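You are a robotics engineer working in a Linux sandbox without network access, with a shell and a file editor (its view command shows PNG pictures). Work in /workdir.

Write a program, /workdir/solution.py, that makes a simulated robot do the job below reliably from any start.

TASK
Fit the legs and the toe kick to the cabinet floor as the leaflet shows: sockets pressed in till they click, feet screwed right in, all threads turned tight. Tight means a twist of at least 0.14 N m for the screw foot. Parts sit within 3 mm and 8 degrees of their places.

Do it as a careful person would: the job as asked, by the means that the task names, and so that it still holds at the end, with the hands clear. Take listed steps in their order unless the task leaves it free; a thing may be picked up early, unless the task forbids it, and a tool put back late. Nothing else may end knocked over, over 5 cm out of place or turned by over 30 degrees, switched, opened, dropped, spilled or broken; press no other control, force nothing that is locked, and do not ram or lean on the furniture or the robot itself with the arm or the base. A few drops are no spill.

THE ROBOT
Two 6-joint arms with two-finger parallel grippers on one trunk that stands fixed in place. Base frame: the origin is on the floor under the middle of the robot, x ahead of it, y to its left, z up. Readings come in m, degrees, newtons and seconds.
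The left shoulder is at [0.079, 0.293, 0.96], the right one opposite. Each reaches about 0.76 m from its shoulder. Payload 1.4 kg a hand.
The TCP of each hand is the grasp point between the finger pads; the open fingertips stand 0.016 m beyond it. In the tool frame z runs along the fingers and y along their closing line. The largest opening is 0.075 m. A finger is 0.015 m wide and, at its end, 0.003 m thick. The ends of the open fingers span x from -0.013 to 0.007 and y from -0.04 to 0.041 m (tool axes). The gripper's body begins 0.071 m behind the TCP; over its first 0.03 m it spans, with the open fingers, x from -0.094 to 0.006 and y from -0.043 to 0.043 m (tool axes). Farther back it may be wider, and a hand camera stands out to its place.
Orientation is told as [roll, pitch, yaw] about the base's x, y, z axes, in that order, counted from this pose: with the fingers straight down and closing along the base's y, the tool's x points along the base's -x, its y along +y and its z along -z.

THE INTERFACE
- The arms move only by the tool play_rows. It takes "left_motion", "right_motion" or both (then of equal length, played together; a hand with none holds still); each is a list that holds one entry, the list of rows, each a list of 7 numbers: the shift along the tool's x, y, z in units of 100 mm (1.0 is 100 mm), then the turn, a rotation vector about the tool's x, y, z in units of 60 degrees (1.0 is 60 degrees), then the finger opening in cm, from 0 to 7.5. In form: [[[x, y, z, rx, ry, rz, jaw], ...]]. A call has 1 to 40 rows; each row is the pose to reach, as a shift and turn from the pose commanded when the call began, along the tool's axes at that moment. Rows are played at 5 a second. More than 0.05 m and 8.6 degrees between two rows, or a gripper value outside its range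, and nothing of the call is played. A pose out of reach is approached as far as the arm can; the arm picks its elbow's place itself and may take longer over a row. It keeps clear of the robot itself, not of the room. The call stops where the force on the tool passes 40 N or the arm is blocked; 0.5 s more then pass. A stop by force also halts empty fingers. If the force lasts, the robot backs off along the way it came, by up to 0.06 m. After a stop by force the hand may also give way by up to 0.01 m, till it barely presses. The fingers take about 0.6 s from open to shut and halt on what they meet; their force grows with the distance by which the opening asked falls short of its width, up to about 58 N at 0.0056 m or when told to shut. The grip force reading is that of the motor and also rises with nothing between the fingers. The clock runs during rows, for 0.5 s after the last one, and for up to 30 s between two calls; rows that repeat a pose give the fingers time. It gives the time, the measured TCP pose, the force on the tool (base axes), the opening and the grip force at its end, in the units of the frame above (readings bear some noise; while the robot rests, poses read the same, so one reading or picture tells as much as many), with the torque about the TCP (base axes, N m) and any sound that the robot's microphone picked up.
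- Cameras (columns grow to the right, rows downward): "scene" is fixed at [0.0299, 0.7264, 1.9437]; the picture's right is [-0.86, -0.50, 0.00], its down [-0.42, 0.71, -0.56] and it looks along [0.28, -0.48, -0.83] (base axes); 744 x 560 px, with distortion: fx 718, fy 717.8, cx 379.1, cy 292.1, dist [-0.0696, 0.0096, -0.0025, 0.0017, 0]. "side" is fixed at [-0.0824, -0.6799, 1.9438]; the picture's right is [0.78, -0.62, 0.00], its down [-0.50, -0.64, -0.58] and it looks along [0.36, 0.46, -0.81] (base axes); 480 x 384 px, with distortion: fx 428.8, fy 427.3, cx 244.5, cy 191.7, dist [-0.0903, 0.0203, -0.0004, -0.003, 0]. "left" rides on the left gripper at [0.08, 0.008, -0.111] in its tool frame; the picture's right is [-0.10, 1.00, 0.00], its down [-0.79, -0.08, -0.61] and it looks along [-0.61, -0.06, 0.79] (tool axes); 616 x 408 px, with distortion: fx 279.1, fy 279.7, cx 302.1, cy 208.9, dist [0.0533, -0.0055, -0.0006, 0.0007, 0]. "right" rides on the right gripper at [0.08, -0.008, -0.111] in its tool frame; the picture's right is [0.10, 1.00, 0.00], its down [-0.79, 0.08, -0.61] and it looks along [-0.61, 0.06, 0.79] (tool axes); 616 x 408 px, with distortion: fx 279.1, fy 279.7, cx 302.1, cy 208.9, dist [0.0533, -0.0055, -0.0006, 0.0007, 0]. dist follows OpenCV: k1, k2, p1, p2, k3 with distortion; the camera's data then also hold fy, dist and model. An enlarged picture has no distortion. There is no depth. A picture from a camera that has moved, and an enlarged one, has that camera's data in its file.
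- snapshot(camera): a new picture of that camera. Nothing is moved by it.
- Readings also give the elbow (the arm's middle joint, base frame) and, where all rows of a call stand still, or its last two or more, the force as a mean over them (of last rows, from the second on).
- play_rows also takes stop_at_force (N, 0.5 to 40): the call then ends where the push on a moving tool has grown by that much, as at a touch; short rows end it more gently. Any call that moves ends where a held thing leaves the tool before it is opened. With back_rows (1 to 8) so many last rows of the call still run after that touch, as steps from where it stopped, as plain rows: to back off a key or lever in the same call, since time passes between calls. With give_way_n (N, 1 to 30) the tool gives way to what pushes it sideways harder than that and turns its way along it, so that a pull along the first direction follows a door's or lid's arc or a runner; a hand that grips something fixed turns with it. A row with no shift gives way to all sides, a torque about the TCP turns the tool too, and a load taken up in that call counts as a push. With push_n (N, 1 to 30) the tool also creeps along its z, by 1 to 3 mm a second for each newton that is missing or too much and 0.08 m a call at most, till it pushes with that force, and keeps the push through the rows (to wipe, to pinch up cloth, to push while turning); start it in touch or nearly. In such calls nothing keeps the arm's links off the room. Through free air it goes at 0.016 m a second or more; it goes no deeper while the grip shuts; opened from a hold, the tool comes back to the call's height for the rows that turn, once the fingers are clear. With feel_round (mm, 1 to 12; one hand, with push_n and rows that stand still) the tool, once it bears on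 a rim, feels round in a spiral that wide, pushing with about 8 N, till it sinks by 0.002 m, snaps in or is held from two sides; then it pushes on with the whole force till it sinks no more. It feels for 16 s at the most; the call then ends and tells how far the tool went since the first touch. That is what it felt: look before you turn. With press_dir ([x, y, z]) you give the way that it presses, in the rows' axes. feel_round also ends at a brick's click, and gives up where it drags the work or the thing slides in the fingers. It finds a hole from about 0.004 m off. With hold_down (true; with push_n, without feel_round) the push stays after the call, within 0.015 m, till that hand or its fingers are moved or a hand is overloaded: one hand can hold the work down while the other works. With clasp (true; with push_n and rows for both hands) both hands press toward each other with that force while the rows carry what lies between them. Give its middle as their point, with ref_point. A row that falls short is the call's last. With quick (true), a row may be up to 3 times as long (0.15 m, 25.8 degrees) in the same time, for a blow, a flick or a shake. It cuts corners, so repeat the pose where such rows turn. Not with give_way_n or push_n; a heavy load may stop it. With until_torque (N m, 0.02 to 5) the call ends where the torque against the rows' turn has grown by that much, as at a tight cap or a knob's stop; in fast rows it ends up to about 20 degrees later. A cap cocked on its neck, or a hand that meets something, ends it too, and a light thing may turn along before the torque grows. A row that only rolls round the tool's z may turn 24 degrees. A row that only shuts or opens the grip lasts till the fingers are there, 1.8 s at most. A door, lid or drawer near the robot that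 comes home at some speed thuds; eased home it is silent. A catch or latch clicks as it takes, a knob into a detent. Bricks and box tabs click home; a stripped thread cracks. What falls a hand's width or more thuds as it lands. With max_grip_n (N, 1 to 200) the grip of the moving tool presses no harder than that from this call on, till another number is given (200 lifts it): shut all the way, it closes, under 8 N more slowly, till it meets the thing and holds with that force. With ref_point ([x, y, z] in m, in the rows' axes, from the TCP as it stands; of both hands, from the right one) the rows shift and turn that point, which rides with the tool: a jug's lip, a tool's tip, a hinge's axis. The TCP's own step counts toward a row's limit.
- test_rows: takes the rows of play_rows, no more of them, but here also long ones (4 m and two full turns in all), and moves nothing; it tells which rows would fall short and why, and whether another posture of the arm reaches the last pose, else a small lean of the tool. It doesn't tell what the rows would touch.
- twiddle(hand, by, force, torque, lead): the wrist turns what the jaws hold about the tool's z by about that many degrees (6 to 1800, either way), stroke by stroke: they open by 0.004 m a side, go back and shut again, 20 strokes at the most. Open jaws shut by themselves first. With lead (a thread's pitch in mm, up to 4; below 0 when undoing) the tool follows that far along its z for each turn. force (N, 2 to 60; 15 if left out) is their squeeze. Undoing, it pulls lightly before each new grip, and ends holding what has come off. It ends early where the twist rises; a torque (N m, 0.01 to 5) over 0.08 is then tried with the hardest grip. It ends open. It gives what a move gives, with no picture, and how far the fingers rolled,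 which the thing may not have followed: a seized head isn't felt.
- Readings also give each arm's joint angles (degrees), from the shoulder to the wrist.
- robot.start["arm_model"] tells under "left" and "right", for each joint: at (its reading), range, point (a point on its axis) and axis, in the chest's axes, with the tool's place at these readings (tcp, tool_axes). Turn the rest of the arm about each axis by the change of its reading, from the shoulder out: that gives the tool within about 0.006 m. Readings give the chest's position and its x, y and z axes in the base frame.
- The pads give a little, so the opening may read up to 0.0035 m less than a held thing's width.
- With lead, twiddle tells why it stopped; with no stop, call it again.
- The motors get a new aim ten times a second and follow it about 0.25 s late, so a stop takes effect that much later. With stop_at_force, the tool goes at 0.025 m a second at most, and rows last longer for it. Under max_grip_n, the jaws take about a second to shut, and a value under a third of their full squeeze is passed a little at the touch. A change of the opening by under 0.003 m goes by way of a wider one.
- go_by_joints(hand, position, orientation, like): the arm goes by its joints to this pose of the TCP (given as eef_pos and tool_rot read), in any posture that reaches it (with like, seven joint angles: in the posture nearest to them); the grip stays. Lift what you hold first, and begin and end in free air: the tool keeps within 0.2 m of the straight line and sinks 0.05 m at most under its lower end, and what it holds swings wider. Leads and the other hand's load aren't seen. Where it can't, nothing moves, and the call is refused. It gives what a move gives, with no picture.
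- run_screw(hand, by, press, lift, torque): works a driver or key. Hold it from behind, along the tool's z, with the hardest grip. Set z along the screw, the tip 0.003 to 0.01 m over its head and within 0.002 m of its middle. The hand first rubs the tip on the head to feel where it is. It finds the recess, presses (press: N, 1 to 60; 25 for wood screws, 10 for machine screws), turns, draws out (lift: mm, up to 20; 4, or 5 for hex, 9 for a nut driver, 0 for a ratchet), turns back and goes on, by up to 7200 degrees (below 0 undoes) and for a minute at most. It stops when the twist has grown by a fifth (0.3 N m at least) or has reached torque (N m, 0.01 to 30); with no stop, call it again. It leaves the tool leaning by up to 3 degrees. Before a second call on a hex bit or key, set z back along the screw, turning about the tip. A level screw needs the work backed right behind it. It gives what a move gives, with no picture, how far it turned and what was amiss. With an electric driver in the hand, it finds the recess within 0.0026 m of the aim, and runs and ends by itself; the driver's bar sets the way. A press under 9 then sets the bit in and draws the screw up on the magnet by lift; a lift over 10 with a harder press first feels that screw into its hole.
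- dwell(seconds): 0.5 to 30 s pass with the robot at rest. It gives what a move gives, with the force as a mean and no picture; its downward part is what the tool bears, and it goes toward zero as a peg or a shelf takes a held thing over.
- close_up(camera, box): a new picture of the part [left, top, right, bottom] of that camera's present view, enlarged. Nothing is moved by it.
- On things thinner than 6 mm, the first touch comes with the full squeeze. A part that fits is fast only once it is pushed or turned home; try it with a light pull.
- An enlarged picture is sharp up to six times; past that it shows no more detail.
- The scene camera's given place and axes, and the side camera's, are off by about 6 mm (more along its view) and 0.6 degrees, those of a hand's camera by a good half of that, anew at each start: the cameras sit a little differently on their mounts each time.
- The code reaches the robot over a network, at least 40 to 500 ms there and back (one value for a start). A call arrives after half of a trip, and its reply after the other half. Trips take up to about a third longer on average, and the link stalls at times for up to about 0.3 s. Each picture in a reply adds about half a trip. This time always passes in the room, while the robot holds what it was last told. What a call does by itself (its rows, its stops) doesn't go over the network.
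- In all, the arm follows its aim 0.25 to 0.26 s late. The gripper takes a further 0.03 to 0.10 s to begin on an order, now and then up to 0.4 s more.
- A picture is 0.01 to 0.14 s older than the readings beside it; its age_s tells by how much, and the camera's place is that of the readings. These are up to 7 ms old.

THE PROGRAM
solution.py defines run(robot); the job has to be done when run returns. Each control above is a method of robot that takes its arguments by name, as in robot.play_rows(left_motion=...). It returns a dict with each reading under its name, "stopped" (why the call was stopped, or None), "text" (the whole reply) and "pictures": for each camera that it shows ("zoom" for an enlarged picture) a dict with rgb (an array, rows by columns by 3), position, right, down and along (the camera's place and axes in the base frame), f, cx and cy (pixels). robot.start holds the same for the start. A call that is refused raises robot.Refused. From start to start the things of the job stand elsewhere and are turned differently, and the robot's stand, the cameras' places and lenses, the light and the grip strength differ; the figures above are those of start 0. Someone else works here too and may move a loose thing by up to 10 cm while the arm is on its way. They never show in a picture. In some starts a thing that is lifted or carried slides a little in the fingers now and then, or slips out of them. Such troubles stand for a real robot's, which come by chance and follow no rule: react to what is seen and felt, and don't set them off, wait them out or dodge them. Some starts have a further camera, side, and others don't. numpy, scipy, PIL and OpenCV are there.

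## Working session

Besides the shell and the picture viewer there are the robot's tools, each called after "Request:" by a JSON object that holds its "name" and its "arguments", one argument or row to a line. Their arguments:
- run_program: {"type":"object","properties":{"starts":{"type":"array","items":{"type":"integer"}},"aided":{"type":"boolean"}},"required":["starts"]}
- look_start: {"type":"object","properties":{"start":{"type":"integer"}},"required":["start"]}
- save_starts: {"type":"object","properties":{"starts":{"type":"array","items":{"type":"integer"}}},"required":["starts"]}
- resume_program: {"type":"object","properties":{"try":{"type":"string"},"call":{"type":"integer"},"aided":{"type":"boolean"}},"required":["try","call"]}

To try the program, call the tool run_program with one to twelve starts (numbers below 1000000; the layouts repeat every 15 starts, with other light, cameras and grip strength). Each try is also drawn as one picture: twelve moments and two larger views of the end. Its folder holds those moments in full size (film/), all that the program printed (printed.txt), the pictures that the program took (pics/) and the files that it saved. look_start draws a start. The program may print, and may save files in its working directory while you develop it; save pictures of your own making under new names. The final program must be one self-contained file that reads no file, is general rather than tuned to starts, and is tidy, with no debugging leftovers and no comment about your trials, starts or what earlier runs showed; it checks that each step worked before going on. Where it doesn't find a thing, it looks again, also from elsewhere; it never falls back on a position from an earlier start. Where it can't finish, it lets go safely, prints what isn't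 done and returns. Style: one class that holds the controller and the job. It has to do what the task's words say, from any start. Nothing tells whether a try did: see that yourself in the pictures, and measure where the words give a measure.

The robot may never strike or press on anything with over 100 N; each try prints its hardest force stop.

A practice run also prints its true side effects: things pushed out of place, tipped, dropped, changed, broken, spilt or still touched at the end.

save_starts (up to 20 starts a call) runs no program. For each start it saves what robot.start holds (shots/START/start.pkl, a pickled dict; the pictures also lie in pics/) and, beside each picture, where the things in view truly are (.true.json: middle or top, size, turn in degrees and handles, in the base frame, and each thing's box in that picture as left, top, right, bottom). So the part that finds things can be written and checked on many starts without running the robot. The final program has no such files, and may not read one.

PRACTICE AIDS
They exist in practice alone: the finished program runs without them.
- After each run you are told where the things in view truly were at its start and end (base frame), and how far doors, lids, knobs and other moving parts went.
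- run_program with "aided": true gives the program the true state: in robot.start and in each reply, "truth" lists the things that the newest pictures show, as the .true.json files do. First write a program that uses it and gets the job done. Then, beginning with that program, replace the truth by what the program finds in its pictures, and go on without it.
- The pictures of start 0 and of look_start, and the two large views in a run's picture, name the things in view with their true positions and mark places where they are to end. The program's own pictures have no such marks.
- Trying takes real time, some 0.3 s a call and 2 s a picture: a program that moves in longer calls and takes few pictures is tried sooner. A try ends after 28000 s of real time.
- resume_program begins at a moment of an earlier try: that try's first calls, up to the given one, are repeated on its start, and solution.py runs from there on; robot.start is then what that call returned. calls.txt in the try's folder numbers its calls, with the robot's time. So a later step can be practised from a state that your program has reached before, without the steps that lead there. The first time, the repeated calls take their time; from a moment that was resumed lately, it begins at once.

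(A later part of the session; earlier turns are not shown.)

```bash
cd /workdir; ls; wc -l src/*
```

```text
__pycache__
build.sh
dev
lib.py
old
pics
runs
shots
solution.py
src
start0
tools
   233 src/a_geometry.py
   128 src/b_camera.py
   199 src/c_shapes.py
    70 src/d_parts.py
   174 src/e_search.py
   276 src/f_plan.py
   275 src/j_control.py
   163 src/k_survey.py
   192 src/l_handle.py
   259 src/m_job.py
   196 src/n_kick.py
     4 src/z_run.py
  2169 total
```

```bash
cd /workdir; cat src/a_geometry.py src/b_camera.py src/c_shapes.py
```

```text
"""Fits the legs and the toe kick to the cabinet floor.

Everything is worked out in the floor's frame: the origin lies on the bench under the middle of the hole
pattern, x points to the floor's back, y to its left and z up. Lengths are in metres, angles in radians.
"""
import itertools
from functools import lru_cache
from types import SimpleNamespace

import cv2
import numpy as np
from scipy import ndimage
from scipy.optimize import least_squares
from scipy.spatial import ConvexHull
from scipy.spatial.distance import cdist
from scipy.spatial.transform import Rotation

MM = 0.001
DEG = np.pi / 180
HANDS = ("left", "right")
BENCH_HEIGHT = 0.74
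FLOOR_TOP = 18 * MM
FLOOR_X = (-0.1552, 0.1248)
FLOOR_Y = (-0.18, 0.18)
LEGS = np.array([(0.075, 0.12), (0.075, -0.12), (-0.075, 0.12), (-0.075, -0.12)])
FRONT_LEGS = (2, 3)
PEGS = np.array([(x, y) for x in (-19 * MM, 19 * MM) for y in (-19 * MM, 19 * MM)])
HOLES = np.array([(*(leg + peg), FLOOR_TOP) for leg in LEGS for peg in PEGS])
UP = np.array([0.0, 0.0, 1.0])
FINGERS_DOWN = np.diag([-1.0, 1.0, -1.0])
OPEN = 75 * MM
STIFFNESS = np.array([80.0, 80.0, 80.0, 10.0, 10.0, 10.0])  # N m per radian that a joint trails its aim


# ---------------------------------------------------------------------------------------------- rigid poses

def rigid(axes=np.eye(3), place=(0.0, 0.0, 0.0)):
    """4 x 4 poses from axes and places; both may be stacks."""
    axes, place = np.asarray(axes, float), np.asarray(place, float)
    pose = np.zeros(np.broadcast_shapes(axes.shape[:-2], place.shape[:-1]) + (4, 4))
    pose[..., :3, :3], pose[..., :3, 3], pose[..., 3, 3] = axes, place, 1.0
    return pose


def shift(x=0.0, y=0.0, z=0.0):
    return rigid(place=(x, y, z))


def about(axis, angle):
    """Turns about the x (0), y (1) or z (2) axis."""
    angle = np.asarray(angle, float)
    axes = np.zeros(angle.shape + (3, 3))
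    i, j = (axis + 1) % 3, (axis + 2) % 3
    axes[..., axis, axis] = 1.0
    axes[..., i, i] = axes[..., j, j] = np.cos(angle)
    axes[..., j, i] = np.sin(angle)
    axes[..., i, j] = -np.sin(angle)
    return axes


def spin(axis, angle):
    return rigid(about(axis, angle))


def level(x, y, z, yaw=0.0):
    return rigid(about(2, yaw), (x, y, z))


def inverse(pose):
    axes = np.swapaxes(pose[..., :3, :3], -1, -2)
    return rigid(axes, -(axes @ pose[..., :3, 3:])[..., 0])


def carry(pose, points):
    return np.asarray(points) @ np.swapaxes(pose[..., :3, :3], -1, -2) + pose[..., None, :3, 3]


def from_twist(twist):
    """The pose with this shift and rotation vector."""
    twist = np.asarray(twist, float)
    return rigid(Rotation.from_rotvec(twist[..., 3:]).as_matrix(), twist[..., :3])


def to_twist(pose):
    return np.concatenate([pose[..., :3, 3], Rotation.from_matrix(pose[..., :3, :3]).as_rotvec()], -1)


def blend(start, end, share):
    """Poses at these shares of the straight way between two poses."""
    return start @ from_twist(np.multiply.outer(share, to_twist(inverse(start) @ end)))


def heading(pose):
    return np.arctan2(pose[..., 1, 0], pose[..., 0, 0])


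def lean(pose):
    return np.arccos(np.clip(pose[..., 2, 2], -1, 1))


def wrap(angle, period=2 * np.pi):
    return (angle + period / 2) % period - period / 2


def unit(vector):
    return vector / np.maximum(np.linalg.norm(vector, axis=-1, keepdims=True), 1e-12)


def apart(a, b):
    """Distance between the origins of two poses."""
    return np.linalg.norm(a[..., :3, 3] - b[..., :3, 3], axis=-1)


def tool_pose(place, yaw=0.0, pitch=0.0):
    """A hand whose fingers close level and lean by pitch towards yaw, with the camera below them."""
    return rigid(about(2, yaw) @ about(1, -np.asarray(pitch)) @ FINGERS_DOWN, place)


# ----------------------------------------------------------------------------------------------- kinematics
# Joints: swivel, shoulder, elbow, wrist pitch, wrist bend, roll.

def arm_links(model, chest):
    """Link lengths and joint limits out of the robot's own description of an arm."""
    point, axis = np.array(model["point"]) + chest, np.array(model["axis"])
    at, limits = np.radians(model["at"]), np.radians(model["range"])
    outward = np.cross(axis[1], UP)
    upper, fore = point[3] - point[1], point[4] - point[3]
    wrist = point[5] - axis[5] * (axis[5] @ (point[5] - point[4]))
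    swivel = np.abs(limits[0]).min()
    return SimpleNamespace(
        base=np.array([*point[0, :2], point[1, 2]]), shoulder=outward @ (point[1] - point[0]),
        upper=np.linalg.norm(upper), fore=np.linalg.norm(fore), wrist=np.linalg.norm(wrist - point[4]),
        crank=np.arctan2(outward @ fore, fore[2]) - at[1] - at[3],
        tcp=np.array(model["tool_axes"]) @ (np.array(model["tcp"]) + chest - wrist),
        limits=np.array([(-swivel, swivel), limits[1], limits[3], limits[4], limits[5] - np.pi / 2, limits[6]]))


def arm_points(links, joints):
    """Places of the elbow, the wrist's pitch axis and the wrist's centre."""
    swivel, shoulder, elbow, pitch = np.moveaxis(joints, -1, 0)[:4]
    out, up, points = links.shoulder, 0.0, []
    for length, angle in ((links.upper, shoulder), (links.fore, shoulder + elbow + links.crank),
                          (links.wrist, shoulder + elbow + pitch)):
        out, up = out + length * np.sin(angle), up + length * np.cos(angle)
        points.append(links.base + np.stack([out * np.cos(swivel), out * np.sin(swivel), up], -1))
    return points


def forward(links, joints):
    axes = (about(2, joints[..., 0]) @ about(1, joints[..., 1:4].sum(-1))
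            @ about(0, joints[..., 4]) @ about(2, joints[..., 5]))
    return rigid(axes, arm_points(links, joints)[2] + axes @ links.tcp)


def backward(links, pose):
    """Joints for a pose, elbow up, and the length by which the arm could still stretch."""
    wrist = pose[..., :3, 3] - pose[..., :3, :3] @ links.tcp - links.base
    swivel = np.arctan2(wrist[..., 1], wrist[..., 0])
    axes = about(2, -swivel) @ pose[..., :3, :3]
    slope = np.arctan2(axes[..., 0, 2], axes[..., 2, 2]) % (2 * np.pi)
    out = np.hypot(wrist[..., 0], wrist[..., 1]) - links.shoulder - links.wrist * np.sin(slope)
    up = wrist[..., 2] - links.wrist * np.cos(slope)
    span = np.hypot(out, up)
    fold = np.arccos(np.clip((span ** 2 - links.upper ** 2 - links.fore ** 2) / (2 * links.upper * links.fore), -1, 1))
    shoulder = np.arctan2(out, up) - np.arctan2(links.fore * np.sin(fold), links.upper + links.fore * np.cos(fold))
    elbow = fold - links.crank
    joints = np.stack([swivel, shoulder, elbow, slope - shoulder - elbow, -np.arcsin(np.clip(axes[..., 1, 2], -1, 1)),
                       np.arctan2(axes[..., 1, 0], axes[..., 1, 1])], -1)
    return joints, links.upper + links.fore - span


def jacobian(links, joints):
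    """Shift and turn of the TCP, in the base's axes, per radian of each joint."""
    step = 1e-5
    here, moved = forward(links, joints), forward(links, joints + step * np.eye(6))
    turn = Rotation.from_matrix(moved[:, :3, :3] @ here[:3, :3].T).as_rotvec()
    return np.hstack([moved[:, :3, 3] - here[:3, 3], turn]).T / step


# What the readings don't tell is held in one vector of errors per arm.
ZEROS, SAG, PLAY, OFFSET, STAND, MOUNT = (slice(*ends) for ends in ((0, 6), (6, 12), (12, 18), (18, 21), (21, 27), (27, 33)))
ERROR_SPREAD = np.r_[np.array([0.5, 0.7, 0.7, 3, 3, 3]) * DEG, np.array([0.01, 0.4, 0.4, 0.5, 0.4, 0.01]) * DEG, [0.1 * DEG] * 6,
                     [2.5 * MM] * 3, np.array([15, 15, 6]) * MM, [1 * DEG] * 3, [2.5 * MM] * 3, [0.3 * DEG] * 3]
WRIST_LEVERS = np.array([(0.23, 0, -0.015), (0, 0.08, -0.05), (-0.054, 0, -0.015)])  # the offset per radian of the wrist's zeros
OVERTRAVEL = 5 * DEG  # how far beyond the motors' range the links have their stops


def joint_errors(errors, joints, play=0.0):
    """How far the links stand from what the motors read."""
    shoulder, fore, slope = (joints[..., 1:n].sum(-1) for n in (2, 3, 4))
    none, hand = np.zeros_like(slope), np.sin(slope) * np.cos(joints[..., 4])
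    load = np.stack([none, np.sin(shoulder) + 0.7 * np.sin(fore) + 0.2 * hand - 1, np.sin(fore) + 0.3 * hand - 1,
                     hand, np.sin(joints[..., 4]) * np.cos(slope), none], -1)
    return errors[ZEROS] + errors[SAG] * load + errors[PLAY] * play


def hand_offset(errors):
    """A shift of the hand that is the same in all postures, except that it costs reach near full stretch."""
    return WRIST_LEVERS @ errors[ZEROS][3:] + errors[OFFSET]


def outreach(links, joints):
    """The direction from the shoulder to the wrist's pitch axis, and how much farther the arm could stretch."""
    way = arm_points(links, joints)[1] - links.base - links.shoulder * about(2, joints[..., 0])[..., 0]
    return unit(way), links.upper + links.fore - np.linalg.norm(way, axis=-1)


def true_stand(arm, errors):
    """From the robot's base frame to the floor's frame, as this arm sees it."""
    return arm.stand @ rigid(place=arm.links.base) @ from_twist(errors[STAND]) @ rigid(place=hand_offset(errors) - arm.links.base)


def true_pose(arm, joints, play=0.0, errors=None):
    errors = arm.errors if errors is None else errors
    angles = joints + joint_errors(errors, joints, play)
    way, stretch = outreach(arm.links, angles)
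    along = np.abs(way @ hand_offset(errors))
    lost = along ** 2 / np.maximum(4 * stretch, along + 1e-9)
    return true_stand(arm, errors) @ rigid(place=-lost[..., None] * way) @ forward(arm.links, angles)


def joints_for(arm, pose):
    """Motor angles that truly put the TCP at a pose, and how much room (radians) the tightest joint has left."""
    links, offset, pose = arm.links, hand_offset(arm.errors), inverse(true_stand(arm, arm.errors)) @ pose
    angles, stretch = backward(links, pose)
    way = outreach(links, angles)[0]
    along = np.abs(way @ offset)
    lost = stretch - np.maximum(stretch + np.sqrt(np.maximum(stretch ** 2 - along ** 2, 0)), along) / 2
    angles = backward(links, rigid(place=lost[..., None] * way) @ pose)[0]
    joints, bodily = angles - joint_errors(arm.errors, angles), backward(links, rigid(place=offset) @ pose)[0]
    room, more = (np.minimum(one - links.limits[:, 0], links.limits[:, 1] - one).min(-1) for one in (joints, bodily))
    spare = 2 * (stretch - along) / (links.upper + links.fore)
    return joints, np.min([room, more + OVERTRAVEL, np.sign(spare) * np.sqrt(np.abs(spare)) - 4 * DEG], 0)


# -------------------------------------------------------------------------------------------------- pictures

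def make_view(picture):
    """A picture with its lens; pose is the camera's as the robot gives it, until it is corrected."""
    axes = np.array([picture[name] for name in ("right", "down", "along")], float).T
    left, _, right = np.linalg.svd(axes)
    return SimpleNamespace(
        rgb=np.asarray(picture["rgb"]), pose=rigid(left @ right, picture["position"]),
        focal=np.array([picture["f"], picture.get("fy", picture["f"])], float),
        centre=np.array([picture["cx"], picture["cy"]], float),
        dist=np.array(picture["dist"] if picture.get("dist") is not None else np.zeros(5), float),
        size=np.array(picture["rgb"].shape[1::-1]), hand=None, screens=[], blurs={})


def project(view, points, pose=None):
    """Pixels of points; those behind the camera or beyond the lens's reach land far outside the picture."""
    pose = view.pose if pose is None else pose
    local = (points - pose[:3, 3]) @ pose[:3, :3]
    depth = np.maximum(local[..., 2], 1e-4)
    x, y = local[..., 0] / depth, local[..., 1] / depth
    if view.dist.any():
        k1, k2, p1, p2, k3 = view.dist
        r2 = np.minimum(x * x + y * y, 2.5)
        gain = 1 + r2 * (k1 + r2 * (k2 + r2 * k3))
        x, y = x * gain + 2 * p1 * x * y + p2 * (r2 + 2 * x * x), y * gain + p1 * (r2 + 2 * y * y) + 2 * p2 * x * y
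    return np.clip(np.stack([x, y], -1) * view.focal + view.centre, -1e4, 1e4)


def in_picture(view, pixels, border=2):
    return ((pixels >= border) & (pixels < view.size - 1 - border)).all(-1)


def rays(view, pixels):
    """Directions of pixels in the camera's own axes."""
    lens = np.array([[view.focal[0], 0, view.centre[0]], [0, view.focal[1], view.centre[1]], [0, 0, 1]])
    flat = cv2.undistortPoints(np.asarray(pixels, float).reshape(-1, 1, 2), lens, view.dist)[:, 0]
    return np.c_[flat, np.ones(len(flat))]


def on_plane(pose, directions, height):
    directions = directions @ pose[:3, :3].T
    return pose[:3, 3] + directions * ((height - pose[2, 3]) / np.minimum(directions[:, 2], -1e-6))[:, None]


def sample(image, pixels):
    pixels = np.asarray(pixels, np.float32)
    return cv2.remap(image, pixels[..., 0], pixels[..., 1], cv2.INTER_LINEAR, borderMode=cv2.BORDER_REPLICATE)


def dark_spots(view, width):
    """Centres of small dark ovals on a light ground, up to about width pixels across."""
    grey = view.rgb.astype(np.float32).mean(2)
    size = 2 * int(0.7 * width) + 3
    ground = cv2.morphologyEx(cv2.GaussianBlur(grey, (0, 0), 0.7), cv2.MORPH_CLOSE, np.ones((size, size), np.uint8))
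    dark = (ground - grey) / (ground + 1)
    labels, _ = ndimage.label((dark > 0.27) & (ground > 0.3 * np.percentile(grey, 98)))
    spots = []
    for number, box in enumerate(ndimage.find_objects(labels), 1):
        spot = labels[box] == number
        if max(spot.shape) > 1.3 * width + 2 or spot.sum() < max(3, 0.5 * spot.size, 0.015 * width ** 2):
            continue
        box = tuple(slice(max(side.start - 2, 0), side.stop + 2) for side in box)
        weight = np.clip(dark[box] - 0.1, 0, 0.35)
        rim = np.r_[weight[0], weight[-1], weight[:, 0], weight[:, -1]]
        if rim.max() < 0.12:
            row, column = ndimage.center_of_mass(weight)
            spots.append((box[1].start + column, box[0].start + row))
    return np.array(spots).reshape(-1, 2)


def match_pattern(points):
    """The level pose of the hole pattern among points, with its back facing away from the robot, or None."""
    best, best_score = None, 5.5
    gaps = points[None, :, :2] - points[:, None, :2]
    for first, second in zip(*np.nonzero(np.abs(np.linalg.norm(gaps, axis=2) - 38 * MM) < 3 * MM)):
        for turn, hole in itertools.product((0, np.pi / 2), HOLES):
            pose = level(*points[first, :2], 0, np.arctan2(*gaps[first, second, ::-1]) + turn) @ shift(*-hole[:2])
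            for reach in (15 * MM, 7 * MM):
                distance = np.linalg.norm(carry(pose, HOLES)[:, None, :2] - points[None, :, :2], axis=2)
                near = distance.min(1) < reach
                if near.sum() < 6:
                    break
                model, seen = HOLES[near, :2] @ [1, 1j], points[distance.argmin(1)[near], :2] @ [1, 1j]
                yaw = np.angle(np.vdot(model - model.mean(), seen - seen.mean()))
                middle = seen.mean() - np.exp(1j * yaw) * model.mean()
                pose = level(middle.real, middle.imag, 0, yaw)
            else:
                score = np.clip(1.2 - distance.min(1) / (10 * MM), 0, 1).sum()
                if score > best_score and len(set(np.nonzero(near)[0] // 4)) > 2:
                    best, best_score = pose, score
    if best is not None and best[:2, 0] @ best[:2, 3] < 0:
        best = best @ spin(2, np.pi)
    return best


def pose_from_holes(view, spots, guess, spread, reach):
    """The camera's pose from the holes that lie within reach (pixels) of where a guess puts them.

    Gives the pose, its covariance in the camera's axes and the number of holes, or None.
    """
    pose, fit = guess, None
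    for reach in (reach, max(reach / 3, 1.5), 1.2):
        distance = np.linalg.norm(project(view, HOLES, pose)[:, None] - spots[None], axis=2)
        near = distance.min(1, initial=np.inf) < reach
        if near.sum() < 4:
            return None
        holes, pixels = HOLES[near], spots[distance.argmin(1)[near]]
        fit = least_squares(lambda twist: np.r_[(project(view, holes, guess @ from_twist(twist)) - pixels).ravel() / 0.15,
                                                twist / spread], np.zeros(6), loss="soft_l1", x_scale=spread)
        pose = guess @ from_twist(fit.x)
    return SimpleNamespace(pose=pose, covariance=np.linalg.inv(fit.jac.T @ fit.jac), count=len(holes))


def search_holes(view, spots, tcp):
    """Like pose_from_holes for a hand's camera whose pose may still be off by several degrees about the TCP."""
    directions, guesses = rays(view, spots), []
    for turn in itertools.product(np.arange(-9, 10, 3) * DEG, repeat=3):
        guess = tcp @ from_twist(np.r_[0, 0, 0, turn]) @ inverse(tcp) @ view.pose
        offsets = (HOLES[None, :, :2] - on_plane(guess, directions, FLOOR_TOP)[:, None, :2]).reshape(-1, 2)
        offsets = offsets[np.linalg.norm(offsets, axis=1) < 45 * MM]
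        if len(offsets):
            votes = np.clip(1 - np.linalg.norm(offsets[:, None] - offsets[None], axis=2) / (8 * MM), 0, 1).sum(1)
            guesses.append((votes.max(), shift(*offsets[votes.argmax()]) @ guess))
    guesses.sort(key=lambda entry: -entry[0])
    fits = [pose_from_holes(view, spots, guess, np.r_[[0.03] * 3, [0.1] * 3], 8) for _, guess in guesses[:6]]
    return max((fit for fit in fits if fit and fit.count >= 8), key=lambda fit: fit.count, default=None)


# ----------------------------------------------------------------------------------------------------- shapes
# A shape is a set of convex prisms with points along their edges. Sizes here are in millimetres.

def box(x, y):
    return np.array([(x[0], y[0]), (x[1], y[0]), (x[1], y[1]), (x[0], y[1])], float)


def square(side):
    return box((-side / 2, side / 2), (-side / 2, side / 2))


def disc(diameter, sides=36):
    angles = np.arange(sides) * 2 * np.pi / sides
    return diameter / 2 * np.c_[np.cos(angles), np.sin(angles)]


def prism(outline, low, high, pose=np.eye(4), solid=True, spacing=2.5):
    """A prism over an anticlockwise outline; one that is not solid is a hole or a line, and shows its top alone."""
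    sides = np.roll(outline, -1, 0) - outline
    tangents = np.c_[unit(sides), np.zeros(len(sides))]
    normals = np.cross(tangents, UP)
    edges = []
    for corner, side, tangent, normal, before in zip(outline, sides, tangents, normals, np.roll(normals, 1, 0)):
        runs = [(np.r_[corner, high], np.r_[side, 0], UP, normal if solid else UP, True)]
        if solid:
            runs += [(np.r_[corner, low], np.r_[side, 0], -UP, normal, True),
                     (np.r_[corner, low], UP * (high - low), before, normal, before @ normal < 0.9)]
        for start, run, first, second, sharp in runs:
            count = max(1, int(np.linalg.norm(run) / spacing + 0.3))
            edges += [np.r_[(start + run * (n + 0.5) / count) * MM, unit(run), first, second, sharp] for n in range(count)]
    edges = np.array(edges)
    corners = carry(pose, np.array([(*corner, z) for corner in outline for z in (low, high)]) * MM)
    return SimpleNamespace(
        edges=np.hstack([carry(pose, edges[:, :3]), *(edges[:, n:n + 3] @ pose[:3, :3].T for n in (3, 6, 9)), edges[:, 12:]]),
        solids=[convex(corners)] if solid else [], corners=corners)


def convex(corners):
    """A convex body: its planes, and a ball round it."""
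    middle = corners.mean(0)
    return SimpleNamespace(planes=np.unique(ConvexHull(corners).equations.round(7), axis=0), corners=corners,
                           middle=middle, radius=np.linalg.norm(corners - middle, axis=1).max())


def joined(*prisms):
    return SimpleNamespace(edges=np.vstack([one.edges for one in prisms]),
                           solids=[solid for one in prisms for solid in one.solids],
                           corners=np.vstack([one.corners for one in prisms]))


def hidden(points, eye, solids, pose=np.eye(4), margin=0.0):
    """Which points these solids, grown by a margin, hide from the eye."""
    points, eye = carry(inverse(pose), points), carry(inverse(pose), [eye])[0]
    ways = unit(points - eye)
    covered = np.zeros(len(points), bool)
    for solid in solids:
        near = np.linalg.norm(np.cross(ways, solid.middle - eye), axis=1) < solid.radius + 2 * margin
        near = np.nonzero(near & ~covered)[0]
        outside = solid.planes[:, :3] @ eye + solid.planes[:, 3] - margin
        slope = (points[near] - eye) @ solid.planes[:, :3].T
        share = -outside / np.where(np.abs(slope) < 1e-9, 1e-9, slope)
        enter = np.where(slope <= -1e-9, share, 0).max(1, initial=0)
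        covered[near] = enter < np.where(slope > -1e-9, share, 1).min(1, initial=1)
    return covered


def visible_edges(view, shape, pose, screens=()):
    """The rows of a shape's edges that a view shows, past the screens: pairs of a shape and its pose."""
    points, eye = shape.edges[:, :3], carry(inverse(pose), [view.pose[:3, 3]])[0]
    towards = unit(eye - points)
    first, second = (np.sum(towards * shape.edges[:, n:n + 3], 1) > 0 for n in (6, 9))
    rows = np.nonzero(np.where(shape.edges[:, 12] > 0, first | second, first != second))[0]
    rows = rows[in_picture(view, project(view, carry(pose, points[rows])), 4)]
    rows = rows[~hidden(points[rows] + towards[rows] * 0.4 * MM, eye, shape.solids)]
    for screen, screen_pose in (*view.screens, *screens):
        lifted = carry(pose, points[rows] + towards[rows] * 1.5 * MM)
        rows = rows[~hidden(lifted, view.pose[:3, 3], screen.solids, screen_pose, 0.7 * MM)]
    return rows


def smoothed(view, level_number):
    """The picture at a contrast that shows dark things too, blurred by 2 ** level_number * 0.7 pixels."""
    if level_number not in view.blurs:
        toned = (view.rgb / np.float32(np.percentile(view.rgb[::4, ::4], 80) + 10) + np.float32(0.04)) ** np.float32(0.6)
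        view.blurs[level_number] = cv2.GaussianBlur(toned.astype(np.float32), (0, 0), 0.7 * 2 ** level_number)
    return view.blurs[level_number]


def edge_profiles(view, shape, pose, reach, screens=(), steps=12):
    """How much of an edge the picture shows across each visible edge point, within reach (metres) either way.

    Gives the profiles, the shift across each edge per twist of the shape, the profiles' step in metres, and each
    point's share: points that fall together in the picture count as one.
    """
    rows = visible_edges(view, shape, pose, screens)
    points, tangents = shape.edges[rows, :3], shape.edges[rows, 3:6]
    pixels = project(view, carry(pose, points))
    slopes = np.stack([project(view, carry(pose, points + 1e-5 * axis)) - pixels for axis in np.eye(3)], -1) / 1e-5
    along = (slopes @ tangents[..., None])[..., 0]
    scale = view.focal[0] / np.linalg.norm(carry(pose, [shape.corners.mean(0)])[0] - view.pose[:3, 3])
    keep = np.linalg.norm(along, axis=1) > 0.25 * scale
    if not keep.any():
        return None
    points, pixels, slopes, along = points[keep], pixels[keep], slopes[keep], unit(along[keep])
    across = along[:, ::-1] * [1, -1]
    step = max(reach * scale / steps, 0.5)
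    image = smoothed(view, int(np.clip(np.log2(step * 1.3), 0, 4)))
    line = pixels[:, None] + np.arange(-steps - 1, steps + 2)[:, None] * step * across[:, None]
    wide = np.clip(scale * 0.7 * MM, 1, 5) * along[:, None]
    colours = [sample(image, line + n * wide) for n in (-1, 0, 1)]
    change = sum(colours) / 3
    change = np.linalg.norm(change[:, 2:] - change[:, :-2], axis=2) / min(step, 1.0)
    crossing = np.linalg.norm(colours[2] - colours[0], axis=2)[:, 1:-1] / max(1.0, np.linalg.norm(wide[0]) / step / 2)
    moves = (across[:, None] @ slopes)[:, 0] / scale
    shares = 1 / np.maximum(1 - cdist(pixels, pixels, "sqeuclidean") / (2.5 * MM * scale) ** 2, 0).sum(1)
    return SimpleNamespace(shares=shares, change=change, clean=change / (change + 0.7 * crossing + 0.05),
                           moves=np.c_[moves, np.cross(points, moves)], step=step / scale, pixel=1 / scale)


def edge_peaks(profile, count=3):
    """Offsets (metres) and weights of the clearest edges in each profile."""
    change = profile.change
    left, middle, right = change[:, :-2], change[:, 1:-1], change[:, 2:]
    weights = np.where((middle > left) & (middle >= right), profile.clean[:, 1:-1] ** 2, 0)
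    weights *= (middle / ndimage.maximum_filter1d(change + 1e-6, 7, axis=1)[:, 1:-1]) ** 2
    offsets = np.arange(middle.shape[1]) - middle.shape[1] // 2 + (left - right) / np.minimum(2 * (left - 2 * middle + right), -1e-9)
    best = np.argsort(-weights, axis=1)[:, :count]
    weights = np.take_along_axis(weights, best, 1)
    return np.where(weights > 0, np.take_along_axis(offsets, best, 1), 0) * profile.step, weights


def edge_evidence(views, shape, pose, reach, screens):
    """The edge profiles of several views as one, with their peaks; None where too little of the shape shows."""
    profiles = [profile for profile in (edge_profiles(view, shape, pose, reach, screens) for view in views) if profile]
    if sum(len(profile.shares) for profile in profiles) < 8:
        return None
    offsets, weights = (np.vstack(column) for column in zip(*map(edge_peaks, profiles)))
    steps, pixels, shares = (np.concatenate([getattr(profile, name) * np.ones(len(profile.shares)) for profile in profiles])
                             for name in ("step", "pixel", "shares"))
    return SimpleNamespace(moves=np.vstack([profile.moves for profile in profiles]), offsets=offsets, weights=weights,
                           steps=steps, pixels=pixels, shares=shares, clean=np.vstack([profile.clean for profile in profiles]))


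def likely_states(evidence, root, count):
    """The best few of many random states (twists in units of their spread), by the edges that they would lie on."""
    tries = np.vstack([np.zeros(6), np.random.default_rng(0).uniform(-2.3, 2.3, (1500, 6))])
    tries *= np.where(np.linalg.norm(evidence.moves @ root, axis=0) > 0.3 * np.linalg.norm(evidence.steps), 1, 0)
    tries[::2] *= 0.5
    marks = np.pad(ndimage.gaussian_filter1d(evidence.clean ** 2, 0.8, axis=1), ((0, 0), (1, 1)))
    shifts = tries @ (evidence.moves @ root).T / evidence.steps
    places = np.clip(np.rint(shifts).astype(int) + marks.shape[1] // 2, 0, marks.shape[1] - 1)
    merit, best = np.average(marks[np.arange(len(marks)), places], 1, evidence.shares) - 0.002 * (tries ** 2).sum(1), []
    for _ in range(count):
        best.append(merit.argmax())
        merit[((shifts - shifts[best[-1]]) ** 2).mean(1) < 4] = -np.inf
    return tries[list(dict.fromkeys(best))]


def refine_shape(views, shape, guess, root, state, reach, screens):
    """Draws a shape's edges onto the nearest ones in the views, with a shrinking reach."""
    for last in (False, False, True):
        evidence = edge_evidence(views, shape, guess @ from_twist(root @ state), 1.5 * MM if last else reach, screens)
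        if evidence is None:
            return None
        moves, change = evidence.moves @ root, np.zeros(6)
        for width in (2.5, 2.0, 1.5, 1.2, 1.0):
            sigma = width * np.hypot(evidence.steps, 0.15 * MM)
            misses = evidence.offsets - (moves @ change)[:, None]
            belief = evidence.weights * np.exp(-0.5 * (misses / sigma[:, None]) ** 2)
            belief *= 1.4 * evidence.shares[:, None] / (belief.sum(1, keepdims=True) + 0.08)
            doubt = np.linalg.inv(moves.T @ (moves * (belief.sum(1) / (3 * sigma) ** 2)[:, None]) + np.eye(6))
            change = change + doubt @ (moves.T @ ((belief * misses).sum(1) / (3 * sigma) ** 2) - state - change)
        state, reach = state + change, max(reach / 2, 2 * MM)
    misses = (evidence.offsets - (moves @ change)[:, None]) / np.hypot(0.7 * evidence.pixels, 0.35 * MM)[:, None]
    score = np.average((np.clip(evidence.weights / 0.3, 0, 1) * np.exp(-0.5 * misses ** 2)).max(1), weights=evidence.shares)
    return SimpleNamespace(pose=guess @ from_twist(root @ state), covariance=root @ doubt @ root.T, score=score,
                           count=evidence.shares.sum(), merit=score - 0.002 * state @ state)


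def best_of(fits):
    return max(filter(None, fits), key=lambda fit: fit.merit, default=None)


def fit_shape(views, shape, guess, spread, screens=(), starts=4):
    """The pose of a shape whose edges lie best on those in the views, or None where too little of it shows.

    spread tells how far the guess may be off: six deviations in its own axes, or the root of a covariance.
    The result's score is the share of the visible edge points that were found.
    """
    root = np.diag(spread) if np.ndim(spread) == 1 else spread
    swings = root[:3] + np.cross(root[3:].T, shape.corners[:, None]).swapaxes(1, 2)
    reach = max(2.4 * np.linalg.norm(swings, axis=2).max(), 2 * MM)
    evidence = edge_evidence(views, shape, guess, reach, screens)
    if evidence is None:
        return None
    return best_of(refine_shape(views, shape, guess, root, state, max(reach / 3, 2 * MM), screens)
                   for state in likely_states(evidence, root, starts))
```

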